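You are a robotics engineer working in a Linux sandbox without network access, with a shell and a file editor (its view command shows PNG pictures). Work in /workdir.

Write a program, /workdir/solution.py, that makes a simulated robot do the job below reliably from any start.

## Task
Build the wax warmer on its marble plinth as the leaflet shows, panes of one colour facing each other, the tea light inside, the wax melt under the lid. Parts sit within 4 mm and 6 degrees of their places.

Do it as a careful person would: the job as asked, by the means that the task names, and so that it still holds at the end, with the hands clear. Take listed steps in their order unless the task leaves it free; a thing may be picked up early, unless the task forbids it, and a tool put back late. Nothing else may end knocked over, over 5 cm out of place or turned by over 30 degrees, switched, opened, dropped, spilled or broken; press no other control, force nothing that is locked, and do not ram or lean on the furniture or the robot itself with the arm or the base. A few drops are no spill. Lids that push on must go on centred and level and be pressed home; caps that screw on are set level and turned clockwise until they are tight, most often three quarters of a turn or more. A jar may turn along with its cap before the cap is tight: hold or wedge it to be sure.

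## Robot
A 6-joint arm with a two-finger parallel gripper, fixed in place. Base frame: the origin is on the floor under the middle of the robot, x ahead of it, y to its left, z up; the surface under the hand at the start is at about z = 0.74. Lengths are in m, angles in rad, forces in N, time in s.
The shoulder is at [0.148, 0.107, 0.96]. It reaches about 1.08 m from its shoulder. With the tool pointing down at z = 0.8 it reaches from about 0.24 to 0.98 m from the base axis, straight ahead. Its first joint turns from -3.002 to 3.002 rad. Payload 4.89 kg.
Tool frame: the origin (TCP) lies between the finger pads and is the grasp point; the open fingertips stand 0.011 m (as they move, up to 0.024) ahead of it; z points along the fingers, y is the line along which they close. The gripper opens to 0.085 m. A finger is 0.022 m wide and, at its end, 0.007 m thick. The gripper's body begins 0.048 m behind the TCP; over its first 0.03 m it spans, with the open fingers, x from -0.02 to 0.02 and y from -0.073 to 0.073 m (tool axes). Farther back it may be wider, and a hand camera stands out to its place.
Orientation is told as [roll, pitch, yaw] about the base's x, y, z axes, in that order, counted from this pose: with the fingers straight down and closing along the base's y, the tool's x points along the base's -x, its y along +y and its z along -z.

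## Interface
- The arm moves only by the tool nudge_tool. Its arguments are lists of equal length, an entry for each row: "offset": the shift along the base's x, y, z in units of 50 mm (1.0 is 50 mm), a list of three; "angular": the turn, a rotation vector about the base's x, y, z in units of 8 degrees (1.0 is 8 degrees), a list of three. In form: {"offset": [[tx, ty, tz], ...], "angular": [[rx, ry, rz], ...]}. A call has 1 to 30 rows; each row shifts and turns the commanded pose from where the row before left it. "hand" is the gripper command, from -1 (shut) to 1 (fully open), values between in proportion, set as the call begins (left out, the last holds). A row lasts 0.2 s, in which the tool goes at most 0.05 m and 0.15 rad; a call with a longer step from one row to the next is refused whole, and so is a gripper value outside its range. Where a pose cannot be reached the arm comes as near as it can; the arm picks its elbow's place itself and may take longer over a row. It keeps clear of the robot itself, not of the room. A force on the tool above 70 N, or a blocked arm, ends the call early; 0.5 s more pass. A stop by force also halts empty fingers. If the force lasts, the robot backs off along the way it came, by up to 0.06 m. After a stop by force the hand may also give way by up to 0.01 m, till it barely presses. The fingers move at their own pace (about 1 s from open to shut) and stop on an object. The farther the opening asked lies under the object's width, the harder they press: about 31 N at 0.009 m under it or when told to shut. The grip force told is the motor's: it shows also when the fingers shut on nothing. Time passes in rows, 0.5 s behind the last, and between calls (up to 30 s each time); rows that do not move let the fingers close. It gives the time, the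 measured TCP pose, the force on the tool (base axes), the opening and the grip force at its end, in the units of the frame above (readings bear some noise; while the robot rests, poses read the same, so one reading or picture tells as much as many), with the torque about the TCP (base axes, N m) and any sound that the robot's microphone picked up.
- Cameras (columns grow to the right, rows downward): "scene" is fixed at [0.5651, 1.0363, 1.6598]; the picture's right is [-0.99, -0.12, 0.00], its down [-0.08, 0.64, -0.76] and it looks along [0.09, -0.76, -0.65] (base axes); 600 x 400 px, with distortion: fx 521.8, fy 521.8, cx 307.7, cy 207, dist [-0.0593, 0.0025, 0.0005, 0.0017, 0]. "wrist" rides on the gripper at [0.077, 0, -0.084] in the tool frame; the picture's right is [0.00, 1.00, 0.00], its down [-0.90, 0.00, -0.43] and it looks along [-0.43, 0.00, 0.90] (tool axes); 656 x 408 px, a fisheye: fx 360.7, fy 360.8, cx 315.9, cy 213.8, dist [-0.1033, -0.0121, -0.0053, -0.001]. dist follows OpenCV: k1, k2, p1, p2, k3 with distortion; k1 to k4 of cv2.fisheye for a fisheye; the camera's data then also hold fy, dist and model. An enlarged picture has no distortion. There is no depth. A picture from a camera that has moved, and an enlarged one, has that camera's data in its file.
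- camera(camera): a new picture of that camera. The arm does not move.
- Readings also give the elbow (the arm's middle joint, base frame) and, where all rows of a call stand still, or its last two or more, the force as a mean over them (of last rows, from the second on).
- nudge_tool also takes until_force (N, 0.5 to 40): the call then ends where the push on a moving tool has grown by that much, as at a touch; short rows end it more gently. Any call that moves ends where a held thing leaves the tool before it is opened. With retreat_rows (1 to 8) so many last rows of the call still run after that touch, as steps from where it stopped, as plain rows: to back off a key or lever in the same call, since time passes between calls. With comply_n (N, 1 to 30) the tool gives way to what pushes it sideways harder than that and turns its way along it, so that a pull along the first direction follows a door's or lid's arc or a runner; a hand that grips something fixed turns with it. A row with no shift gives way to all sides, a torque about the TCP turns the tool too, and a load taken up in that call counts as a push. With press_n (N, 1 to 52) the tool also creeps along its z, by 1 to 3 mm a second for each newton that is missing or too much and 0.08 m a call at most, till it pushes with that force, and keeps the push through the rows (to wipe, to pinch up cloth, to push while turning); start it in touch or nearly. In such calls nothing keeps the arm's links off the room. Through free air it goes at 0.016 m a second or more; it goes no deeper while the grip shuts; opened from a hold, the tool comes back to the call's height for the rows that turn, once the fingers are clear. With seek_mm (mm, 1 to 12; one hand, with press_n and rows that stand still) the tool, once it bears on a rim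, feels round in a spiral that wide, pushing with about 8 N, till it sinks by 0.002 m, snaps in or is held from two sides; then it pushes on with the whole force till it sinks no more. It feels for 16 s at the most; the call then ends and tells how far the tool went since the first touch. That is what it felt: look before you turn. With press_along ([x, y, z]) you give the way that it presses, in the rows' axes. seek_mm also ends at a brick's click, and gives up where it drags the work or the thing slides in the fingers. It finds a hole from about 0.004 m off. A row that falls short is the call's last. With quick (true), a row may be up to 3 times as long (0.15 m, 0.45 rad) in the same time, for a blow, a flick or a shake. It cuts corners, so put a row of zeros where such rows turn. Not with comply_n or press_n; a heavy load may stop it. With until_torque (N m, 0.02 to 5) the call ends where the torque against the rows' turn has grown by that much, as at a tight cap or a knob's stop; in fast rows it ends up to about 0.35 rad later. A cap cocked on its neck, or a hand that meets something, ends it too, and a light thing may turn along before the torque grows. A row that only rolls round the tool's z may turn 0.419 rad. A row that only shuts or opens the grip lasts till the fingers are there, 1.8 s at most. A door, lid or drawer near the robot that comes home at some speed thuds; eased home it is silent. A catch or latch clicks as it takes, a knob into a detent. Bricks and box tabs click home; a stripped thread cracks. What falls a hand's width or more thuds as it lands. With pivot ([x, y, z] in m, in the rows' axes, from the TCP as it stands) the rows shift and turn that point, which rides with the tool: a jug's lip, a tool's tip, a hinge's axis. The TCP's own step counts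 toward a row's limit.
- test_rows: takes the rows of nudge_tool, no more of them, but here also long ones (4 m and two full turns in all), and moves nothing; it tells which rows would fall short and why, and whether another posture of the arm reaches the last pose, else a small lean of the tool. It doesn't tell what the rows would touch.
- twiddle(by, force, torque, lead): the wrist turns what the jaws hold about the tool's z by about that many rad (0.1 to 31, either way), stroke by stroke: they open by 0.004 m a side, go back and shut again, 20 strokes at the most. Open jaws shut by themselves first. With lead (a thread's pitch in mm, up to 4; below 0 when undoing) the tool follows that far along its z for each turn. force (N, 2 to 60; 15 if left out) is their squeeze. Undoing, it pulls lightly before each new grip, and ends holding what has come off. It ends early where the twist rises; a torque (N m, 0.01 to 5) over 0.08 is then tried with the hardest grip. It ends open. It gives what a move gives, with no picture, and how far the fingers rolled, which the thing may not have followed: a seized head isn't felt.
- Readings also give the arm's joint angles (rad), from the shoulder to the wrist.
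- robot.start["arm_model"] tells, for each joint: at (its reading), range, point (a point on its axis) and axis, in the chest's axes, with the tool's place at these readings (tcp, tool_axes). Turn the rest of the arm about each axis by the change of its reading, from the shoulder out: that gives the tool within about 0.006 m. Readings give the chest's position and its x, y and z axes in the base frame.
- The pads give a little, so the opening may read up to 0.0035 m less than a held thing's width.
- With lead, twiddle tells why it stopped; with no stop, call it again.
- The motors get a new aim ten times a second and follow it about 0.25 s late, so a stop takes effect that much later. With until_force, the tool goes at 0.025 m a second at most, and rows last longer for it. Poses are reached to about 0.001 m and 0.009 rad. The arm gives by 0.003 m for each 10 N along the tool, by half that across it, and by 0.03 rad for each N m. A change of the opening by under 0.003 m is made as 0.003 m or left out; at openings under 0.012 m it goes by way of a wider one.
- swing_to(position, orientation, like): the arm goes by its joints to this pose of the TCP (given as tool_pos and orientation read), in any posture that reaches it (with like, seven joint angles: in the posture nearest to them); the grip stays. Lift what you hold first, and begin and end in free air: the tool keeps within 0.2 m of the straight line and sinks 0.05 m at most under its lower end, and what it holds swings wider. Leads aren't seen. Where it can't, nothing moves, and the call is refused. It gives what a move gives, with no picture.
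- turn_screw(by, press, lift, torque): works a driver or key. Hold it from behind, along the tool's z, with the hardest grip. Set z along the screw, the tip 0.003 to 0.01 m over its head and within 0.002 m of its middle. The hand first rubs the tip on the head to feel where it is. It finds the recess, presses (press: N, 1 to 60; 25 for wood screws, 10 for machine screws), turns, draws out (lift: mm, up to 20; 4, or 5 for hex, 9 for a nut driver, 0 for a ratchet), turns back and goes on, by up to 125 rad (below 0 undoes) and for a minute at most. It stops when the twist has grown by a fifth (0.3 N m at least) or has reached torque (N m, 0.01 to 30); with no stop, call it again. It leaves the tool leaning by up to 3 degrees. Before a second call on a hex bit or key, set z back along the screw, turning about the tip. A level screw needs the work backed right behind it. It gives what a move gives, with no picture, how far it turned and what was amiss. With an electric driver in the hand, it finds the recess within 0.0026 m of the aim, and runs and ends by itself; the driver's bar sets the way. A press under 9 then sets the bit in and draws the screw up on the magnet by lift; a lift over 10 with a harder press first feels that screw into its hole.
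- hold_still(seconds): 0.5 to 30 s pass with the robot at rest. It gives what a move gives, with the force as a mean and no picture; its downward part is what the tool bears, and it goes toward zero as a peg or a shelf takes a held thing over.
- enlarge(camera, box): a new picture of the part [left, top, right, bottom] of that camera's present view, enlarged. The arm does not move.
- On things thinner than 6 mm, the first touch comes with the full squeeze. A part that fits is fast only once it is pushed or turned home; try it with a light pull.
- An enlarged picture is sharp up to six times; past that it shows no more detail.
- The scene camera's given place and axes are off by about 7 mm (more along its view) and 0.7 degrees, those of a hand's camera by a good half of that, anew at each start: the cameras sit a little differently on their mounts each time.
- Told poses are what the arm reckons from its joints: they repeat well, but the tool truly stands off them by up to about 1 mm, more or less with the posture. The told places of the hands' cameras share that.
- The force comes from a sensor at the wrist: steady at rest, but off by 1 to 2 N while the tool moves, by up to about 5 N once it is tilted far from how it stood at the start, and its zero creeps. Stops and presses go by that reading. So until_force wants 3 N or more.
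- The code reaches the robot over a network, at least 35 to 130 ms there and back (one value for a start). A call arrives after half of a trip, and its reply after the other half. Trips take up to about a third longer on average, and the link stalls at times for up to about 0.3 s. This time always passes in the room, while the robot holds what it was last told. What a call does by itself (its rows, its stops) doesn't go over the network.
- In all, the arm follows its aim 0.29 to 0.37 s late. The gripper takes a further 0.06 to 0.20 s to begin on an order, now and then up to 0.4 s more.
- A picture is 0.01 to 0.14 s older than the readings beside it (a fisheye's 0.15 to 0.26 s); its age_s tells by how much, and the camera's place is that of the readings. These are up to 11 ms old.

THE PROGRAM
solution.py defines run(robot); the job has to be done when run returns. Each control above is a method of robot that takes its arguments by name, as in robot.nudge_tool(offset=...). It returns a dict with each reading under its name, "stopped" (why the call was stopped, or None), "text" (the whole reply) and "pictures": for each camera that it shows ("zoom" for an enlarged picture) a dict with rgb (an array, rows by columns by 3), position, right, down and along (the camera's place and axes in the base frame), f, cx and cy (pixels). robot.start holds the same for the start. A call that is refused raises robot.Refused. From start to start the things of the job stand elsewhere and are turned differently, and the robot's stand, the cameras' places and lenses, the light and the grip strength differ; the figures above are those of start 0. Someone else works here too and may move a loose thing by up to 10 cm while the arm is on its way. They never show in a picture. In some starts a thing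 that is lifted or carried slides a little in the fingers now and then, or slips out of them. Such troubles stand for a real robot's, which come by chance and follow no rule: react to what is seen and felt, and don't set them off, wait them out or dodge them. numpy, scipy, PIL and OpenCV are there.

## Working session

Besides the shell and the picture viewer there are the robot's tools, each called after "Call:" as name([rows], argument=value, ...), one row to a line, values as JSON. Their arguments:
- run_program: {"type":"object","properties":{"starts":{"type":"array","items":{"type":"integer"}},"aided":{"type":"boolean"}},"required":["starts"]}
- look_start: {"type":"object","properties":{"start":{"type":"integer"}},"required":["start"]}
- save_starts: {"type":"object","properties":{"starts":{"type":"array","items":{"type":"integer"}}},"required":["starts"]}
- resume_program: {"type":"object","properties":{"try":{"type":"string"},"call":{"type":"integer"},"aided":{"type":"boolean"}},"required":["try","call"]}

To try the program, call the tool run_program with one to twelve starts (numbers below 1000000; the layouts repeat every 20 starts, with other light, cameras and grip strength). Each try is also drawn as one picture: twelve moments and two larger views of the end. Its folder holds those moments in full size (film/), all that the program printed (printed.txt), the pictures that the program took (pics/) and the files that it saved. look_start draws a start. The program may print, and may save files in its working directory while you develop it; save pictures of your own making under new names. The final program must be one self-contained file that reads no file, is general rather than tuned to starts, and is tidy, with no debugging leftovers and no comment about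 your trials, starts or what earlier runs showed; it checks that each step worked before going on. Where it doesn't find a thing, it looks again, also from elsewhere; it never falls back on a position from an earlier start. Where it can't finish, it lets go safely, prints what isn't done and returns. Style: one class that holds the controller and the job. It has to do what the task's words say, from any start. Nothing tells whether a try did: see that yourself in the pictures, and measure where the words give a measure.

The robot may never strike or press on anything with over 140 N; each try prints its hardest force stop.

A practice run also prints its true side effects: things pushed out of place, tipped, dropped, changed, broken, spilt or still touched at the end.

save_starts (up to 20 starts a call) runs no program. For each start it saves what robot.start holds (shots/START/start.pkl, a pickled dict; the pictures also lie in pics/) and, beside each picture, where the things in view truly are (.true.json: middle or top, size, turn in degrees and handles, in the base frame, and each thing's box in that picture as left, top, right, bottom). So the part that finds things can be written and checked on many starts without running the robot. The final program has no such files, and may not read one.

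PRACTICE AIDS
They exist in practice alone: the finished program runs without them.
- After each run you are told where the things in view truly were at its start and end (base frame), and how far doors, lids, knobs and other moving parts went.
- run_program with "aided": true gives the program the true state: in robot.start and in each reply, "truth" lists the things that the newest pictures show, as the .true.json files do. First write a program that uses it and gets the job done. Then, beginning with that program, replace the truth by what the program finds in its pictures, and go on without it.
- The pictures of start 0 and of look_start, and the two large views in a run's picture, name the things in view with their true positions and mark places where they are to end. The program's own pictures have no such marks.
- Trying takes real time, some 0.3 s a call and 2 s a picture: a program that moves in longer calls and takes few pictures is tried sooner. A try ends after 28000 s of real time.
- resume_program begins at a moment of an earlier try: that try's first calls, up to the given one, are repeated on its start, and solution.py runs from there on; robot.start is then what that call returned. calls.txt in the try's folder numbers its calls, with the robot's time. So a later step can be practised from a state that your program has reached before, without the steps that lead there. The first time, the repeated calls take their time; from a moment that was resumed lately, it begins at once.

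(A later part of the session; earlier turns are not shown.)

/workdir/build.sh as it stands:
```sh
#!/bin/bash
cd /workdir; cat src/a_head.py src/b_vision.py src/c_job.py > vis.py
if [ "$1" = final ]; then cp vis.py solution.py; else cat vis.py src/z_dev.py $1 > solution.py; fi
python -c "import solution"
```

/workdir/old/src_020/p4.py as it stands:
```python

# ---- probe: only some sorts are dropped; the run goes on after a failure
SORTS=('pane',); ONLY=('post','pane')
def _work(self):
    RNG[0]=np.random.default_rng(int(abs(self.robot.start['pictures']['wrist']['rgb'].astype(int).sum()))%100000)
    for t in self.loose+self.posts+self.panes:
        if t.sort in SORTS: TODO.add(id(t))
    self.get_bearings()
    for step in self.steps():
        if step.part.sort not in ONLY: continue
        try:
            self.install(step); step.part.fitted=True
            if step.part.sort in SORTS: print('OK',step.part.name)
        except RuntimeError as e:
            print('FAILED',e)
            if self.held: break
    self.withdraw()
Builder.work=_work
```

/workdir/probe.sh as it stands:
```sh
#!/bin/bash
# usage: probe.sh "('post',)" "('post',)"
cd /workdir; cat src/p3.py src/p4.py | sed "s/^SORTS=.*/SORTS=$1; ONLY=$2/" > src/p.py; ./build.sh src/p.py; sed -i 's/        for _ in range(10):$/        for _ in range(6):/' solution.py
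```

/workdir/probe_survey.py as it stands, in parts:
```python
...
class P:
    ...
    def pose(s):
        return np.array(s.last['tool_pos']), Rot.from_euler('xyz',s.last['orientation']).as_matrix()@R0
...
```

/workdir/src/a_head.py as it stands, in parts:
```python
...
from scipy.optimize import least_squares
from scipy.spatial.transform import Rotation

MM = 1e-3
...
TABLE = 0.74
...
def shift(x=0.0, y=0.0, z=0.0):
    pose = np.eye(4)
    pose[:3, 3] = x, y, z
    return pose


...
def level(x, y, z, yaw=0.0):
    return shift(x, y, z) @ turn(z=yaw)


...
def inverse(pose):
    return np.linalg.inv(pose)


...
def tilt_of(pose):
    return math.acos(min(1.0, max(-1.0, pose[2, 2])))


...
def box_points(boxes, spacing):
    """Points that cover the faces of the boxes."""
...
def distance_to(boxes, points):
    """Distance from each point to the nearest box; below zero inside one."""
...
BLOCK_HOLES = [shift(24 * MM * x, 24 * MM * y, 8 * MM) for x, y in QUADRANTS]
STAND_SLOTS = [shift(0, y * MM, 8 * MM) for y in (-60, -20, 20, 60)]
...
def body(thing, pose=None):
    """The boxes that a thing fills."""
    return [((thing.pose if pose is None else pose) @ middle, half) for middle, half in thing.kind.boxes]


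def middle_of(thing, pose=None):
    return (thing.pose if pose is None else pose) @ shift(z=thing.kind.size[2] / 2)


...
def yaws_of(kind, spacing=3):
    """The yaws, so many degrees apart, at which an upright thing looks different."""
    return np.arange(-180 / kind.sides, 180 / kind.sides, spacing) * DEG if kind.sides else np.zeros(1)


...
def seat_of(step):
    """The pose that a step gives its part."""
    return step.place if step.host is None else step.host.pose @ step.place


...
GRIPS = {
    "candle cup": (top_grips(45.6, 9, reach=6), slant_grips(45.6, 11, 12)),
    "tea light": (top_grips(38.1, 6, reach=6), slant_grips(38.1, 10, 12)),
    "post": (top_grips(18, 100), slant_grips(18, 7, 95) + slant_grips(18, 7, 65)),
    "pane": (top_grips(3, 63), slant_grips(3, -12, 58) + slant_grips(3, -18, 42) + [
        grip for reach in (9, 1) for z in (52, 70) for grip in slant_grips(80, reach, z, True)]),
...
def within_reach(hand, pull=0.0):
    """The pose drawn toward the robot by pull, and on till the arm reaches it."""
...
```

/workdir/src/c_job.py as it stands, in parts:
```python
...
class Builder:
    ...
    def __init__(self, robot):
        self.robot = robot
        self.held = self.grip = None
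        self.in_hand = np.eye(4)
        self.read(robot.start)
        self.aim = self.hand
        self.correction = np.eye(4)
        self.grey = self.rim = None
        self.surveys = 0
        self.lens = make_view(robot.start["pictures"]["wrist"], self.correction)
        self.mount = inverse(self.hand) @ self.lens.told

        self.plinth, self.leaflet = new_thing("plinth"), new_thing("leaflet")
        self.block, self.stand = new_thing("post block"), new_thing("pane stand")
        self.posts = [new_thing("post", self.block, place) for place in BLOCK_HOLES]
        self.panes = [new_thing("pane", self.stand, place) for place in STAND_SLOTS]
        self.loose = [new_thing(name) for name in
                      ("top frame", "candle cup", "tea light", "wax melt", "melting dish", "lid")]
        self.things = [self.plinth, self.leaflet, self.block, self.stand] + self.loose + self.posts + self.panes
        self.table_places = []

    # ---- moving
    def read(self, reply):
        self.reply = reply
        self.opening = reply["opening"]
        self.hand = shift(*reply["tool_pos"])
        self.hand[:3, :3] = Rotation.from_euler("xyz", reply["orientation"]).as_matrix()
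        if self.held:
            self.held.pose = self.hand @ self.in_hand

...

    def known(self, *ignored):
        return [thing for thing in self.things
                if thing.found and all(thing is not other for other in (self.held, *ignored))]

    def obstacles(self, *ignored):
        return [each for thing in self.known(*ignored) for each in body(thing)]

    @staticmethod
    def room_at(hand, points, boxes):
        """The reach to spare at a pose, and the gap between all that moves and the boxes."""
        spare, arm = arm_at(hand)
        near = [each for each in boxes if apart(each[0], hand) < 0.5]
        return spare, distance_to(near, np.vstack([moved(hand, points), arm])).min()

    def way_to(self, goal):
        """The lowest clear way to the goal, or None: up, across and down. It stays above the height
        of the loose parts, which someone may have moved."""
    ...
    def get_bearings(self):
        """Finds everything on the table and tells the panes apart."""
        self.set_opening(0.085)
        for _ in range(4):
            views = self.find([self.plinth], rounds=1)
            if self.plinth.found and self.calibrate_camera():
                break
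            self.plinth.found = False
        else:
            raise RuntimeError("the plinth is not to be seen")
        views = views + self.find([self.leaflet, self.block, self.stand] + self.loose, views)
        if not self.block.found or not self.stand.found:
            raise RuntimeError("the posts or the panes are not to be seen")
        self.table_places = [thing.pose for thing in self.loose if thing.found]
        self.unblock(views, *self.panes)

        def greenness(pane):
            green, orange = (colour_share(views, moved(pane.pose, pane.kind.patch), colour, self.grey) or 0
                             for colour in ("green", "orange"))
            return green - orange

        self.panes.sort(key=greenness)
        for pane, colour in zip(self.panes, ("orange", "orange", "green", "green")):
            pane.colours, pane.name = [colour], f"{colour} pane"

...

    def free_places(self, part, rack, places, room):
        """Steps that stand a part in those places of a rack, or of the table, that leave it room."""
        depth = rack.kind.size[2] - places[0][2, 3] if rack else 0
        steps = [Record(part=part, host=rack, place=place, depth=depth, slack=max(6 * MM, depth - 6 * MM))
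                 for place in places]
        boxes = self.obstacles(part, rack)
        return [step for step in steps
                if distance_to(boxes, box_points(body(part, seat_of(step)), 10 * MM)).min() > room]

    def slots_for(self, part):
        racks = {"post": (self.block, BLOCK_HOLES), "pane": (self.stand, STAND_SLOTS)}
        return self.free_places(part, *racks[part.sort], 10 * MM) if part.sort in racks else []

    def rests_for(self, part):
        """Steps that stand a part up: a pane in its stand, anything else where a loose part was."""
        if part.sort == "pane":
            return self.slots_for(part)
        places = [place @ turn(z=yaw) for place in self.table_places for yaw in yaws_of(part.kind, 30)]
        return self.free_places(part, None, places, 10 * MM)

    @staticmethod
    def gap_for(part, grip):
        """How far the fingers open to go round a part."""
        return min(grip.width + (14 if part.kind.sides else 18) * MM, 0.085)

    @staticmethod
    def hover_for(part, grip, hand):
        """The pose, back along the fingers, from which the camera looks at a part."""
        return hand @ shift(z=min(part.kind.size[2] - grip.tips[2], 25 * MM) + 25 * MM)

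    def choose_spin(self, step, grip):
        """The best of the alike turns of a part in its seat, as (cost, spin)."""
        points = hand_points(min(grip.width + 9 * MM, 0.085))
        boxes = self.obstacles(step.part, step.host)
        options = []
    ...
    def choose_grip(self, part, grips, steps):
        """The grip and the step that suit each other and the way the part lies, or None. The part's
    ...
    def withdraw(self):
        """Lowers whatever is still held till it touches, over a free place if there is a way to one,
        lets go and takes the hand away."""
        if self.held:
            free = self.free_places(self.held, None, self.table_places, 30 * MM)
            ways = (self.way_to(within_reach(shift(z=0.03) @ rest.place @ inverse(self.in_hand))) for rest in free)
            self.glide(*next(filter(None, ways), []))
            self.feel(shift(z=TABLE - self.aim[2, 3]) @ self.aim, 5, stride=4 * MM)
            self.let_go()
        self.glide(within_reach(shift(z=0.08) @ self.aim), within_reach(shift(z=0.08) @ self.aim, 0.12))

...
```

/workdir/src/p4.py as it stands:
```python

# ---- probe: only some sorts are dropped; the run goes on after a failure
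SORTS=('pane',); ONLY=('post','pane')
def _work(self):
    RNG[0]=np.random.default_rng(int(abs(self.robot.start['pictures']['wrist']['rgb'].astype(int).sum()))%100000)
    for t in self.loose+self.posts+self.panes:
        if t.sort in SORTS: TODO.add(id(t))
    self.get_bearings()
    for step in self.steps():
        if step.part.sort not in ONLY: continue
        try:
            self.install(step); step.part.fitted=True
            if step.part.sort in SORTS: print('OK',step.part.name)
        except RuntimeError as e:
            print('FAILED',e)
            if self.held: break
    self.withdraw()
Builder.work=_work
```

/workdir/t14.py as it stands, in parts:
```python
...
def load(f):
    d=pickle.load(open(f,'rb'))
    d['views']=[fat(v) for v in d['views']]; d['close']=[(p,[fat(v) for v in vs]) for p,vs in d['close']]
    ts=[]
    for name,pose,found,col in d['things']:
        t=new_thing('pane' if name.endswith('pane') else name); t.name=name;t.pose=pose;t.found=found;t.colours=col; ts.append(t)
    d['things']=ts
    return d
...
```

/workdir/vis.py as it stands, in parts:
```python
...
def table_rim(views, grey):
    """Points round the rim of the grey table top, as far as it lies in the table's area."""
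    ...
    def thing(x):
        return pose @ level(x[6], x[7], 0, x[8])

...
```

Call:
run_program(starts=[20,21,25,29,30,33,35,36], aided=true)

```text
start 20: the program ran to its end; ended at 764 s after 345 calls; force stops 0; side effects: none; picture: runs/022_start20/film.png
truly, at the start (base frame, m): marble plinth middle [0.599, -0.003, 0.754], turned -107.0 degrees; grooved post middle [0.799, 0.057, 0.81], turned -96.0 degrees; grooved post middle [0.794, 0.009, 0.81], turned -96.0 degrees; grooved post middle [0.847, 0.052, 0.81], turned -96.0 degrees; grooved post middle [0.842, 0.004, 0.81], turned -96.0 degrees; orange pane middle [0.727, -0.133, 0.792], turned -6.0 degrees; green pane middle [0.723, -0.173, 0.792], turned -6.0 degrees; orange pane middle [0.718, -0.213, 0.792], turned -6.0 degrees; green pane middle [0.714, -0.253, 0.792], turned -6.0 degrees; top frame middle [0.796, 0.243, 0.747], turned 0.0 degrees; candle cup middle [0.841, -0.182, 0.751], turned -55.0 degrees; cream tea light middle [0.608, -0.326, 0.747], turned -103.0 degrees; melting dish middle [0.772, -0.363, 0.753], turned 82.0 degrees; wax melt middle [0.845, -0.475, 0.749], turned -151.0 degrees; pierced lid middle [0.772, 0.398, 0.759], turned 169.0 degrees; pane stand middle [0.72, -0.193, 0.753], turned -6.0 degrees
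truly, at the end (base frame, m): marble plinth middle [0.599, -0.003, 0.754], turned -107.0 degrees; grooved post middle [0.568, 0.054, 0.81], turned 163.0 degrees; grooved post middle [0.711, 0.064, 0.749], turned 172.0 degrees; grooved post middle [0.657, 0.028, 0.81], turned -107.0 degrees; grooved post middle [0.63, -0.061, 0.81], turned -107.0 degrees; orange pane middle [0.727, -0.133, 0.792], turned -6.0 degrees; green pane middle [0.723, -0.173, 0.792], turned -6.0 degrees; orange pane middle [0.718, -0.213, 0.792], turned -6.0 degrees; green pane middle [0.714, -0.253, 0.792], turned -6.0 degrees; top frame middle [0.796, 0.243, 0.747], turned 0.0 degrees; candle cup middle [0.841, -0.182, 0.751], turned -55.0 degrees; cream tea light middle [0.608, -0.326, 0.747], turned -103.0 degrees; melting dish middle [0.772, -0.363, 0.753], turned 82.0 degrees; wax melt middle [0.845, -0.475, 0.749], turned -151.0 degrees; pierced lid middle [0.772, 0.398, 0.759], turned 169.0 degrees; post block middle [0.821, 0.03, 0.755], turned -96.0 degrees
Trying again: the post has left the fingers.
OK post
Trying again: the post has left the fingers.
OK post
Trying again: the post has left the fingers.
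OK post
Trying again: the post has left the fingers.
Trying again: the hand cannot get at the post.
Trying again: the hand cannot get at the post.
Trying again: the hand cannot get at the post.
Trying again: the hand cannot get at the post.
Trying again: the hand cannot get at the post.
FAILED the post could not be built in

start 21: the program ran to its end; ended at 755 s after 344 calls; force stops 0; side effects: none; picture: runs/022_start21/film.png
truly, at the start (base frame, m): marble plinth middle [0.811, -0.029, 0.754], turned 96.0 degrees; grooved post middle [0.548, 0.081, 0.81], turned -73.0 degrees; grooved post middle [0.562, 0.035, 0.81], turned -73.0 degrees; grooved post middle [0.594, 0.095, 0.81], turned -73.0 degrees; grooved post middle [0.608, 0.049, 0.81], turned -73.0 degrees; orange pane middle [0.73, -0.19, 0.792], turned -12.0 degrees; green pane middle [0.722, -0.229, 0.792], turned -12.0 degrees; orange pane middle [0.714, -0.268, 0.792], turned -12.0 degrees; green pane middle [0.706, -0.308, 0.792], turned -12.0 degrees; top frame middle [0.639, 0.272, 0.747], turned 36.0 degrees; candle cup middle [0.579, -0.062, 0.751], turned -78.0 degrees; cream tea light middle [0.547, -0.301, 0.747], turned -10.0 degrees; melting dish middle [0.443, -0.107, 0.753], turned -3.0 degrees; wax melt middle [0.714, -0.456, 0.749], turned -170.0 degrees; pierced lid middle [0.61, 0.458, 0.759], turned -76.0 degrees; post block middle [0.578, 0.065, 0.755], turned -73.0 degrees
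truly, at the end (base frame, m): marble plinth middle [0.811, -0.029, 0.754], turned 96.0 degrees; grooved post middle [0.76, 0.012, 0.81], turned 6.0 degrees; grooved post middle [0.77, -0.08, 0.81], turned -84.0 degrees; grooved post middle [0.899, 0.206, 0.749], turned 90.0 degrees; grooved post middle [0.861, -0.07, 0.81], turned -84.0 degrees; orange pane middle [0.73, -0.19, 0.792], turned -12.0 degrees; green pane middle [0.722, -0.229, 0.792], turned -12.0 degrees; orange pane middle [0.714, -0.268, 0.792], turned -12.0 degrees; green pane middle [0.706, -0.308, 0.792], turned -12.0 degrees; top frame middle [0.639, 0.272, 0.747], turned 36.0 degrees; candle cup middle [0.579, -0.062, 0.751], turned -78.0 degrees; cream tea light middle [0.547, -0.301, 0.747], turned -10.0 degrees; melting dish middle [0.443, -0.107, 0.753], turned -3.0 degrees; wax melt middle [0.714, -0.456, 0.749], turned -170.0 degrees; pierced lid middle [0.61, 0.458, 0.759], turned -76.0 degrees; post block middle [0.578, 0.065, 0.755], turned -73.0 degrees
Trying again: the post has left the fingers.
Trying again: the hand cannot get at the post.
Trying again: the hand cannot get at the post.
Trying again: the hand cannot get at the post.
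Trying again: the hand cannot get at the post.
Trying again: the hand cannot get at the post.
FAILED the post could not be built in
Trying again: the post has left the fingers.
OK post
Trying again: the post has left the fingers.
OK post
Trying again: the post has left the fingers.
OK post

start 25: the program ran to its end; ended at 938 s after 441 calls; force stops 0; side effects: none; picture: runs/022_start25/film.png
truly, at the start (base frame, m): marble plinth middle [0.828, -0.136, 0.754], turned -87.0 degrees; grooved post middle [0.577, -0.009, 0.81], turned -77.0 degrees; grooved post middle [0.588, -0.056, 0.81], turned -77.0 degrees; grooved post middle [0.624, 0.001, 0.81], turned -77.0 degrees; grooved post middle [0.635, -0.046, 0.81], turned -77.0 degrees; orange pane middle [0.737, -0.28, 0.792], turned 29.0 degrees; green pane middle [0.756, -0.315, 0.792], turned 29.0 degrees; orange pane middle [0.776, -0.35, 0.792], turned 29.0 degrees; green pane middle [0.795, -0.385, 0.792], turned 29.0 degrees; top frame middle [0.636, 0.145, 0.747], turned -118.0 degrees; candle cup middle [0.632, -0.22, 0.751], turned -56.0 degrees; cream tea light middle [0.6, -0.377, 0.747], turned 58.0 degrees; melting dish middle [0.793, -0.491, 0.753], turned -64.0 degrees; wax melt middle [0.504, -0.586, 0.749], turned 39.0 degrees; pierced lid middle [0.564, 0.321, 0.759], turned -22.0 degrees; post block middle [0.606, -0.027, 0.755], turned -77.0 degrees
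truly, at the end (base frame, m): marble plinth middle [0.828, -0.136, 0.754], turned -87.0 degrees; grooved post middle [0.779, -0.093, 0.81], turned 3.0 degrees; grooved post middle [0.663, -0.156, 0.749], turned 47.0 degrees; grooved post middle [0.871, -0.087, 0.81], turned -87.0 degrees; grooved post middle [0.878, 0.094, 0.749], turned 93.0 degrees; orange pane middle [0.737, -0.28, 0.792], turned 29.0 degrees; green pane middle [0.756, -0.315, 0.792], turned 29.0 degrees; orange pane middle [0.776, -0.35, 0.792], turned 29.0 degrees; green pane middle [0.795, -0.385, 0.792], turned 29.0 degrees; top frame middle [0.636, 0.145, 0.747], turned -118.0 degrees; candle cup middle [0.632, -0.22, 0.751], turned -56.0 degrees; cream tea light middle [0.6, -0.377, 0.747], turned 58.0 degrees; melting dish middle [0.793, -0.491, 0.753], turned -64.0 degrees; wax melt middle [0.504, -0.586, 0.749], turned 39.0 degrees; pierced lid middle [0.564, 0.321, 0.759], turned -22.0 degrees; post block middle [0.606, -0.027, 0.755], turned -77.0 degrees
Trying again: the post has left the fingers.
OK post
Trying again: the post has left the fingers.
Trying again: the hand cannot get at the post.
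Trying again: the hand cannot get at the post.
Trying again: the hand cannot get at the post.
Trying again: the hand cannot get at the post.
Trying again: the hand cannot get at the post.
FAILED the post could not be built in
Trying again: the post has left the fingers.
OK post
Trying again: the post has left the fingers.
Trying again: the hand cannot get at the post.
Trying again: the hand cannot get at the post.
Trying again: the hand cannot get at the post.
Trying again: the hand cannot get at the post.
Trying again: the hand cannot get at the post.
FAILED the post could not be built in

start 29: the program ran to its end; ended at 729 s after 337 calls; force stops 0; side effects: none; picture: runs/022_start29/film.png
truly, at the start (base frame, m): marble plinth middle [0.641, -0.099, 0.754], turned 173.0 degrees; grooved post middle [0.596, 0.079, 0.81], turned -90.0 degrees; grooved post middle [0.596, 0.031, 0.81], turned -90.0 degrees; grooved post middle [0.644, 0.079, 0.81], turned -90.0 degrees; grooved post middle [0.644, 0.031, 0.81], turned -90.0 degrees; orange pane middle [0.677, -0.239, 0.792], turned 17.0 degrees; green pane middle [0.689, -0.277, 0.792], turned 17.0 degrees; orange pane middle [0.701, -0.315, 0.792], turned 17.0 degrees; green pane middle [0.713, -0.353, 0.792], turned 17.0 degrees; top frame middle [0.777, 0.138, 0.747], turned -11.0 degrees; candle cup middle [0.513, -0.342, 0.751], turned -135.0 degrees; cream tea light middle [0.619, -0.607, 0.747], turned -105.0 degrees; melting dish middle [0.703, -0.492, 0.753], turned 21.0 degrees; wax melt middle [0.562, -0.442, 0.749], turned -131.0 degrees; pierced lid middle [0.542, 0.158, 0.759], turned -176.0 degrees; post block middle [0.62, 0.055, 0.755], turned -90.0 degrees
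truly, at the end (base frame, m): marble plinth middle [0.641, -0.099, 0.754], turned 173.0 degrees; grooved post middle [0.6, -0.048, 0.81], turned -97.0 degrees; grooved post middle [0.589, -0.14, 0.81], turned -97.0 degrees; grooved post middle [0.691, -0.059, 0.81], turned -97.0 degrees; grooved post middle [0.821, -0.136, 0.749], turned 100.0 degrees; orange pane middle [0.677, -0.239, 0.792], turned 17.0 degrees; green pane middle [0.689, -0.277, 0.792], turned 17.0 degrees; orange pane middle [0.701, -0.315, 0.792], turned 17.0 degrees; green pane middle [0.713, -0.353, 0.792], turned 17.0 degrees; top frame middle [0.777, 0.138, 0.747], turned -11.0 degrees; candle cup middle [0.513, -0.342, 0.751], turned -135.0 degrees; cream tea light middle [0.619, -0.607, 0.747], turned -105.0 degrees; melting dish middle [0.703, -0.492, 0.753], turned 21.0 degrees; wax melt middle [0.562, -0.442, 0.749], turned -131.0 degrees; pierced lid middle [0.542, 0.158, 0.759], turned -176.0 degrees; post block middle [0.62, 0.055, 0.755], turned -90.0 degrees
Trying again: the post has left the fingers.
OK post
Trying again: the post has left the fingers.
Trying again: the hand cannot get at the post.
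Trying again: the hand cannot get at the post.
Trying again: the hand cannot get at the post.
Trying again: the hand cannot get at the post.
Trying again: the hand cannot get at the post.
FAILED the post could not be built in
Trying again: the post has left the fingers.
OK post
Trying again: the post has left the fingers.
OK post

start 30: the program ran to its end; ended at 1216 s after 544 calls; force stops 0; side effects: none; picture: runs/022_start30/film.png
truly, at the start (base frame, m): marble plinth middle [0.601, -0.096, 0.754], turned 71.0 degrees; grooved post middle [0.536, 0.082, 0.81], turned -96.0 degrees; grooved post middle [0.53, 0.035, 0.81], turned -96.0 degrees; grooved post middle [0.583, 0.077, 0.81], turned -96.0 degrees; grooved post middle [0.578, 0.029, 0.81], turned -96.0 degrees; orange pane middle [0.586, -0.231, 0.792], turned -4.0 degrees; green pane middle [0.583, -0.271, 0.792], turned -4.0 degrees; orange pane middle [0.581, -0.311, 0.792], turned -4.0 degrees; green pane middle [0.578, -0.351, 0.792], turned -4.0 degrees; top frame middle [0.551, 0.244, 0.747], turned 104.0 degrees; candle cup middle [0.72, -0.526, 0.751], turned -5.0 degrees; cream tea light middle [0.79, -0.212, 0.747], turned -48.0 degrees; melting dish middle [0.776, -0.1, 0.753], turned -45.0 degrees; wax melt middle [0.563, -0.423, 0.749], turned 165.0 degrees; pierced lid middle [0.682, 0.456, 0.759], turned -8.0 degrees; pane stand middle [0.582, -0.291, 0.753], turned -4.0 degrees
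truly, at the end (base frame, m): marble plinth middle [0.601, -0.096, 0.754], turned 71.0 degrees; grooved post middle [0.407, 0.08, 0.749], turned 160.0 degrees; grooved post middle [0.655, 0.03, 0.749], turned -54.0 degrees; grooved post middle [0.66, -0.068, 0.81], turned -109.0 degrees; grooved post middle [0.902, 0.27, 0.749], turned 165.0 degrees; orange pane middle [0.586, -0.231, 0.792], turned -4.0 degrees; green pane middle [0.583, -0.271, 0.792], turned -4.0 degrees; orange pane middle [0.581, -0.311, 0.792], turned -4.0 degrees; green pane middle [0.578, -0.351, 0.792], turned -4.0 degrees; top frame middle [0.551, 0.244, 0.747], turned 104.0 degrees; candle cup middle [0.72, -0.526, 0.751], turned -5.0 degrees; cream tea light middle [0.79, -0.212, 0.747], turned -48.0 degrees; melting dish middle [0.776, -0.1, 0.753], turned -45.0 degrees; wax melt middle [0.563, -0.423, 0.749], turned 165.0 degrees; pierced lid middle [0.682, 0.456, 0.759], turned -8.0 degrees; post block middle [0.557, 0.056, 0.755], turned -96.0 degrees
Trying again: the post has left the fingers.
OK post
Trying again: the post has left the fingers.
Trying again: the hand cannot get at the post.
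Trying again: the hand cannot get at the post.
Trying again: the hand cannot get at the post.
Trying again: the hand cannot get at the post.
Trying again: the hand cannot get at the post.
FAILED the post could not be built in
Trying again: the post has left the fingers.
Trying again: the hand cannot get at the post.
Trying again: the hand cannot get at the post.
Trying again: the hand cannot get at the post.
Trying again: the hand cannot get at the post.
Trying again: the hand cannot get at the post.
FAILED the post could not be built in
Trying again: the post has left the fingers.
Trying again: the hand cannot get at the post.
Trying again: the hand cannot get at the post.
Trying again: the hand cannot get at the post.
Trying again: the hand cannot get at the post.
Trying again: the hand cannot get at the post.
FAILED the post could not be built in

start 33: the program ran to its end; ended at 1209 s after 544 calls; force stops 0; side effects: none; picture: runs/022_start33/film.png
truly, at the start (base frame, m): marble plinth middle [0.745, -0.106, 0.754], turned 91.0 degrees; grooved post middle [0.535, -0.01, 0.81], turned -83.0 degrees; grooved post middle [0.541, -0.058, 0.81], turned -83.0 degrees; grooved post middle [0.583, -0.004, 0.81], turned -83.0 degrees; grooved post middle [0.588, -0.052, 0.81], turned -83.0 degrees; orange pane middle [0.614, -0.238, 0.792], turned 14.0 degrees; green pane middle [0.624, -0.276, 0.792], turned 14.0 degrees; orange pane middle [0.633, -0.315, 0.792], turned 14.0 degrees; green pane middle [0.643, -0.354, 0.792], turned 14.0 degrees; top frame middle [0.691, 0.184, 0.747], turned -41.0 degrees; candle cup middle [0.748, -0.252, 0.751], turned 137.0 degrees; cream tea light middle [0.594, -0.146, 0.747], turned 8.0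 degrees; melting dish middle [0.423, -0.435, 0.753], turned -18.0 degrees; wax melt middle [0.851, -0.448, 0.749], turned -26.0 degrees; pierced lid middle [0.453, 0.325, 0.759], turned 25.0 degrees; post block middle [0.562, -0.031, 0.755], turned -83.0 degrees
truly, at the end (base frame, m): marble plinth middle [0.745, -0.106, 0.754], turned 91.0 degrees; grooved post middle [0.792, 0.032, 0.749], turned -97.0 degrees; grooved post middle [0.479, -0.123, 0.749], turned -77.0 degrees; grooved post middle [0.791, -0.059, 0.81], turned -89.0 degrees; grooved post middle [0.818, 0.071, 0.749], turned 74.0 degrees; orange pane middle [0.614, -0.238, 0.792], turned 14.0 degrees; green pane middle [0.624, -0.276, 0.792], turned 14.0 degrees; orange pane middle [0.633, -0.315, 0.792], turned 14.0 degrees; green pane middle [0.643, -0.354, 0.792], turned 14.0 degrees; top frame middle [0.691, 0.184, 0.747], turned -41.0 degrees; candle cup middle [0.748, -0.252, 0.751], turned 137.0 degrees; cream tea light middle [0.594, -0.146, 0.747], turned 8.0 degrees; melting dish middle [0.423, -0.435, 0.753], turned -18.0 degrees; pierced lid middle [0.453, 0.325, 0.759], turned 25.0 degrees; post block middle [0.562, -0.031, 0.755], turned -83.0 degrees; leaflet middle [1.017, -0.035, 0.873], turned -90.0 degrees
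Trying again: the post has left the fingers.
OK post
Trying again: the post has left the fingers.
Trying again: the hand cannot get at the post.
Trying again: the hand cannot get at the post.
Trying again: the hand cannot get at the post.
Trying again: the hand cannot get at the post.
Trying again: the hand cannot get at the post.
FAILED the post could not be built in
Trying again: the post has left the fingers.
Trying again: the hand cannot get at the post.
Trying again: the hand cannot get at the post.
Trying again: the hand cannot get at the post.
Trying again: the hand cannot get at the post.
Trying again: the hand cannot get at the post.
FAILED the post could not be built in
Trying again: the post has left the fingers.
Trying again: the hand cannot get at the post.
Trying again: the hand cannot get at the post.
Trying again: the hand cannot get at the post.
Trying again: the hand cannot get at the post.
Trying again: the hand cannot get at the post.
FAILED the post could not be built in

start 35: the program ran to its end; ended at 494 s after 230 calls; force stops 0; side effects: none; picture: runs/022_start35/film.png
truly, at the start (base frame, m): marble plinth middle [0.68, -0.059, 0.754], turned -163.0 degrees; grooved post middle [0.803, 0.012, 0.81], turned -87.0 degrees; grooved post middle [0.805, -0.036, 0.81], turned -87.0 degrees; grooved post middle [0.851, 0.014, 0.81], turned -87.0 degrees; grooved post middle [0.853, -0.034, 0.81], turned -87.0 degrees; orange pane middle [0.714, -0.215, 0.792], turned -1.0 degrees; green pane middle [0.713, -0.255, 0.792], turned -1.0 degrees; orange pane middle [0.712, -0.295, 0.792], turned -1.0 degrees; green pane middle [0.711, -0.335, 0.792], turned -1.0 degrees; top frame middle [0.622, 0.304, 0.747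], turned 13.0 degrees; candle cup middle [0.911, -0.422, 0.751], turned -32.0 degrees; cream tea light middle [0.488, -0.214, 0.747], turned -33.0 degrees; melting dish middle [0.59, -0.502, 0.753], turned -68.0 degrees; wax melt middle [0.816, -0.183, 0.749], turned -66.0 degrees; pierced lid middle [0.849, 0.481, 0.759], turned 42.0 degrees; pane stand middle [0.712, -0.275, 0.753], turned -1.0 degrees
truly, at the end (base frame, m): marble plinth middle [0.68, -0.059, 0.754], turned -163.0 degrees; grooved post middle [0.623, -0.028, 0.81], turned -73.0 degrees; grooved post middle [0.65, -0.116, 0.81], turned -73.0 degrees; grooved post middle [0.711, -0.001, 0.81], turned -73.0 degrees; grooved post middle [0.737, -0.09, 0.81], turned -73.0 degrees; orange pane middle [0.714, -0.215, 0.792], turned -1.0 degrees; green pane middle [0.713, -0.255, 0.792], turned -1.0 degrees; orange pane middle [0.712, -0.295, 0.792], turned -1.0 degrees; green pane middle [0.711, -0.335, 0.792], turned -1.0 degrees; top frame middle [0.622, 0.304, 0.747], turned 13.0 degrees; candle cup middle [0.911, -0.422, 0.751], turned -32.0 degrees; cream tea light middle [0.488, -0.214, 0.747], turned -33.0 degrees; melting dish middle [0.59, -0.502, 0.753], turned -68.0 degrees; wax melt middle [0.816, -0.183, 0.749], turned -66.0 degrees; pierced lid middle [0.849, 0.481, 0.759], turned 42.0 degrees; pane stand middle [0.712, -0.275, 0.753], turned -1.0 degrees
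Trying again: the post has left the fingers.
OK post
Trying again: the post has left the fingers.
OK post
Trying again: the post has left the fingers.
OK post
Trying again: the post has left the fingers.
OK post

start 36: the program ran to its end; ended at 763 s after 340 calls; force stops 0; side effects: none; picture: runs/022_start36/film.png
truly, at the start (base frame, m): marble plinth middle [0.801, -0.15, 0.754], turned -141.0 degrees; grooved post middle [0.567, -0.065, 0.81], turned -64.0 degrees; grooved post middle [0.588, -0.108, 0.81], turned -64.0 degrees; grooved post middle [0.611, -0.044, 0.81], turned -64.0 degrees; grooved post middle [0.631, -0.087, 0.81], turned -64.0 degrees; orange pane middle [0.703, -0.31, 0.792], turned -14.0 degrees; green pane middle [0.693, -0.348, 0.792], turned -14.0 degrees; orange pane middle [0.683, -0.387, 0.792], turned -14.0 degrees; green pane middle [0.673, -0.426, 0.792], turned -14.0 degrees; top frame middle [0.647, 0.165, 0.747], turned 82.0 degrees; candle cup middle [0.832, -0.383, 0.751], turned -35.0 degrees; cream tea light middle [0.483, -0.487, 0.747], turned -72.0 degrees; melting dish middle [0.712, -0.576, 0.753], turned 177.0 degrees; wax melt middle [0.519, -0.255, 0.749], turned -125.0 degrees; pierced lid middle [0.559, 0.356, 0.759], turned 131.0 degrees; post block middle [0.599, -0.076, 0.755], turned -64.0 degrees
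truly, at the end (base frame, m): marble plinth middle [0.801, -0.15, 0.754], turned -141.0 degrees; grooved post middle [0.736, -0.143, 0.81], turned 38.0 degrees; grooved post middle [0.794, -0.214, 0.81], turned -51.0 degrees; grooved post middle [0.808, -0.085, 0.81], turned -51.0 degrees; grooved post middle [0.918, 0.074, 0.749], turned 32.0 degrees; orange pane middle [0.703, -0.31, 0.792], turned -14.0 degrees; green pane middle [0.693, -0.348, 0.792], turned -14.0 degrees; orange pane middle [0.683, -0.387, 0.792], turned -14.0 degrees; green pane middle [0.673, -0.426, 0.792], turned -14.0 degrees; top frame middle [0.647, 0.165, 0.747], turned 82.0 degrees; candle cup middle [0.832, -0.383, 0.751], turned -35.0 degrees; cream tea light middle [0.483, -0.487, 0.747], turned -72.0 degrees; melting dish middle [0.712, -0.576, 0.753], turned 177.0 degrees; wax melt middle [0.519, -0.255, 0.749], turned -125.0 degrees; pierced lid middle [0.559, 0.356, 0.759], turned 131.0 degrees; post block middle [0.599, -0.076, 0.755], turned -64.0 degrees
Trying again: the post has left the fingers.
OK post
Trying again: the post has left the fingers.
Trying again: the hand cannot get at the post.
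Trying again: the hand cannot get at the post.
Trying again: the hand cannot get at the post.
Trying again: the hand cannot get at the post.
Trying again: the hand cannot get at the post.
FAILED the post could not be built in
Trying again: the post has left the fingers.
OK post
Trying again: the post has left the fingers.
OK post
```

```bash
cd /workdir && python - <<'EOF'
p='src/c_job.py'; s=open(p).read()
def rep(a,b):
    global s
    assert s.count(a)==1,(s.count(a),a)
    s=s.replace(a,b)
rep('''        self.table_places = []
''','')
rep('''        self.table_places = [thing.pose for thing in self.loose if thing.found]
''','')
a=s.index('    def free_places('); b=s.index('    @staticmethod\n    def gap_for')
s=s[:a]+'''    def slots_for(self, part):
        """Steps that put a post or a pane back into a free place of its rack."""
        racks = {"post": (self.block, BLOCK_HOLES), "pane": (self.stand, STAND_SLOTS)}
        rack, places = racks.get(part.sort, (None, []))
        depths = [rack.kind.size[2] - place[2, 3] for place in places]
        steps = [Record(part=part, host=rack, place=place, depth=depth, slack=depth - 6 * MM)
                 for place, depth in zip(places, depths)]
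        boxes = self.obstacles(part, rack)
        return [step for step in steps
                if distance_to(boxes, box_points(body(part, seat_of(step)), 10 * MM)).min() > 10 * MM]

    def open_places(self, part):
        """The points of the table within easy reach that are farthest from its rim and from all things."""
        grid = np.array(list(itertools.product(np.arange(0.44, 0.8, 0.11), np.arange(-0.45, 0.36, 0.1), [TABLE])))
        room = np.minimum(distance_to(self.obstacles(part), grid), cdist(grid, self.rim).min(1))
        return grid[np.argsort(-room)[:6]]

    def rests_for(self, part):
        """Steps that stand a part up: a pane in its stand, anything else on the table."""
        if part.sort == "pane":
            return self.slots_for(part)
        return [Record(part=part, host=None, place=level(*point, yaw), depth=0, slack=6 * MM)
                for point in self.open_places(part) for yaw in yaws_of(part.kind, 30)]

'''+s[b:]
rep('''            free = self.free_places(self.held, None, self.table_places, 30 * MM)
            ways = (self.way_to(within_reach(shift(z=0.03) @ rest.place @ inverse(self.in_hand))) for rest in free)
''','''            poses = [shift(*point) @ shift(z=0.03) @ inverse(self.in_hand) for point in self.open_places(self.held)]
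            ways = (self.way_to(within_reach(pose)) for pose in poses)
''')
open(p,'w').write(s)
p='src/a_head.py'; s=open(p).read()
rep('''from scipy.spatial.transform''','''from scipy.spatial.distance import cdist
from scipy.spatial.transform''')
open(p,'w').write(s)
EOF
./build.sh; cat > t31.py <<'EOF'
from t14 import *
import glob,time,vis
class Fake(Builder):
    def __init__(s,d):
        s.things=d['things']; s.held=None; s.grey=d['grey']; s.d=d; s.n=0
        s.plinth,s.leaflet,s.block,s.stand=s.things[:4]; s.loose=s.things[4:10]; s.posts=s.things[10:14]; s.panes=sorted(s.things[14:],key=lambda t:t.name[0]!='o')
        s.rim=table_rim(d['views'],s.grey); s.aim=np.eye(4)
seen=set()
for f in sys.argv[1:]:
    d=pickle.load(open(f,'rb'))
    if d['result'] is None or abs(d['result'][2,2])>0.94 or (f[:16],d['k']) in seen: continue
    seen.add((f[:16],d['k'])); d=load(f); b=Fake(d); part=[t for t in b.things if t.name==d['name'] and not t.found][0]; part.pose=d['result']; part.found=True
    u,sl=GRIPS[part.sort]; print(f[5:],d['name'],middle_of(part)[:3,3].round(3),'tilt %.0f'%np.degrees(tilt_of(part.pose)),end=' ')
    for rests in (b.rests_for(part),b.slots_for(part)):
        t=time.time(); c=b.choose_grip(part,u+sl,rests)
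        print('|',c and ('lean %.0f'%np.degrees(tilt_of(c[0].pose)),'hand %.0f'%np.degrees(tilt_of(part.pose@c[0].pose)),seat_of(c[1])[:2,3].round(2).tolist()),'%.0fs'%(time.time()-t),end=' ')
    print(flush=True)
EOF
export OMP_NUM_THREADS=1; (python t31.py runs/022_start2*/search*.pkl > a.txt & python t31.py runs/022_start3*/search*.pkl > b.txt; wait); cat a.txt b.txt
```

```text
022_start20/search03.pkl post [0.794 0.033 0.819] tilt 27 | ('lean 0', 'hand 27', [0.55, 0.25]) 1s | ('lean 0', 'hand 27', [0.85, 0.05]) 0s 
022_start21/search00.pkl post [0.793 0.018 0.777] tilt 90 | ('lean 68', 'hand 22', [0.55, -0.45]) 1s | ('lean 68', 'hand 22', [0.59, 0.09]) 0s 
022_start25/search01.pkl post [ 0.742 -0.045  0.749] tilt 90 | ('lean 68', 'hand 22', [0.44, 0.35]) 0s | ('lean 68', 'hand 22', [0.64, -0.05]) 0s 
022_start25/search07.pkl post [ 0.653 -0.133  0.749] tilt 90 | ('lean 68', 'hand 22', [0.44, 0.25]) 1s | ('lean 68', 'hand 22', [0.62, 0.0]) 0s 
022_start29/search01.pkl post [ 0.807 -0.098  0.749] tilt 90 | ('lean 68', 'hand 22', [0.55, 0.35]) 1s | ('lean 68', 'hand 22', [0.64, 0.08]) 0s 
022_start30/search01.pkl post [0.584 0.085 0.784] tilt 83 | ('lean 32', 'hand 65', [0.77, 0.25]) 3s | ('lean 60', 'hand 37', [0.58, 0.08]) 1s 
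022_start30/search06.pkl post [0.419 0.041 0.749] tilt 90 | ('lean 68', 'hand 22', [0.44, -0.45]) 2s | ('lean 68', 'hand 22', [0.58, 0.08]) 1s 
022_start30/search11.pkl post [0.587 0.034 0.779] tilt 90 | ('lean 32', 'hand 58', [0.77, 0.25]) 2s | ('lean 32', 'hand 58', [0.58, 0.08]) 1s 
022_start33/search01.pkl post [ 0.692 -0.109  0.777] tilt 90 | None 0s | None 0s 
022_start33/search06.pkl post [ 0.694 -0.073  0.777] tilt 90 | None 0s | None 0s 
022_start33/search11.pkl post [ 0.681 -0.027  0.749] tilt 90 | ('lean 68', 'hand 22', [0.44, 0.15]) 0s | ('lean 68', 'hand 22', [0.58, -0.0]) 0s 
022_start36/search01.pkl post [ 0.687 -0.072  0.75 ] tilt 90 | None 0s | None 0s 
```

```bash
cd /workdir && ./probe.sh "('post',)" "('post',)"; rm -rf runs/015_* runs/016_* runs/018_*/pics runs/020_*/pics runs/022_*/pics
```

```text
(no output)
```

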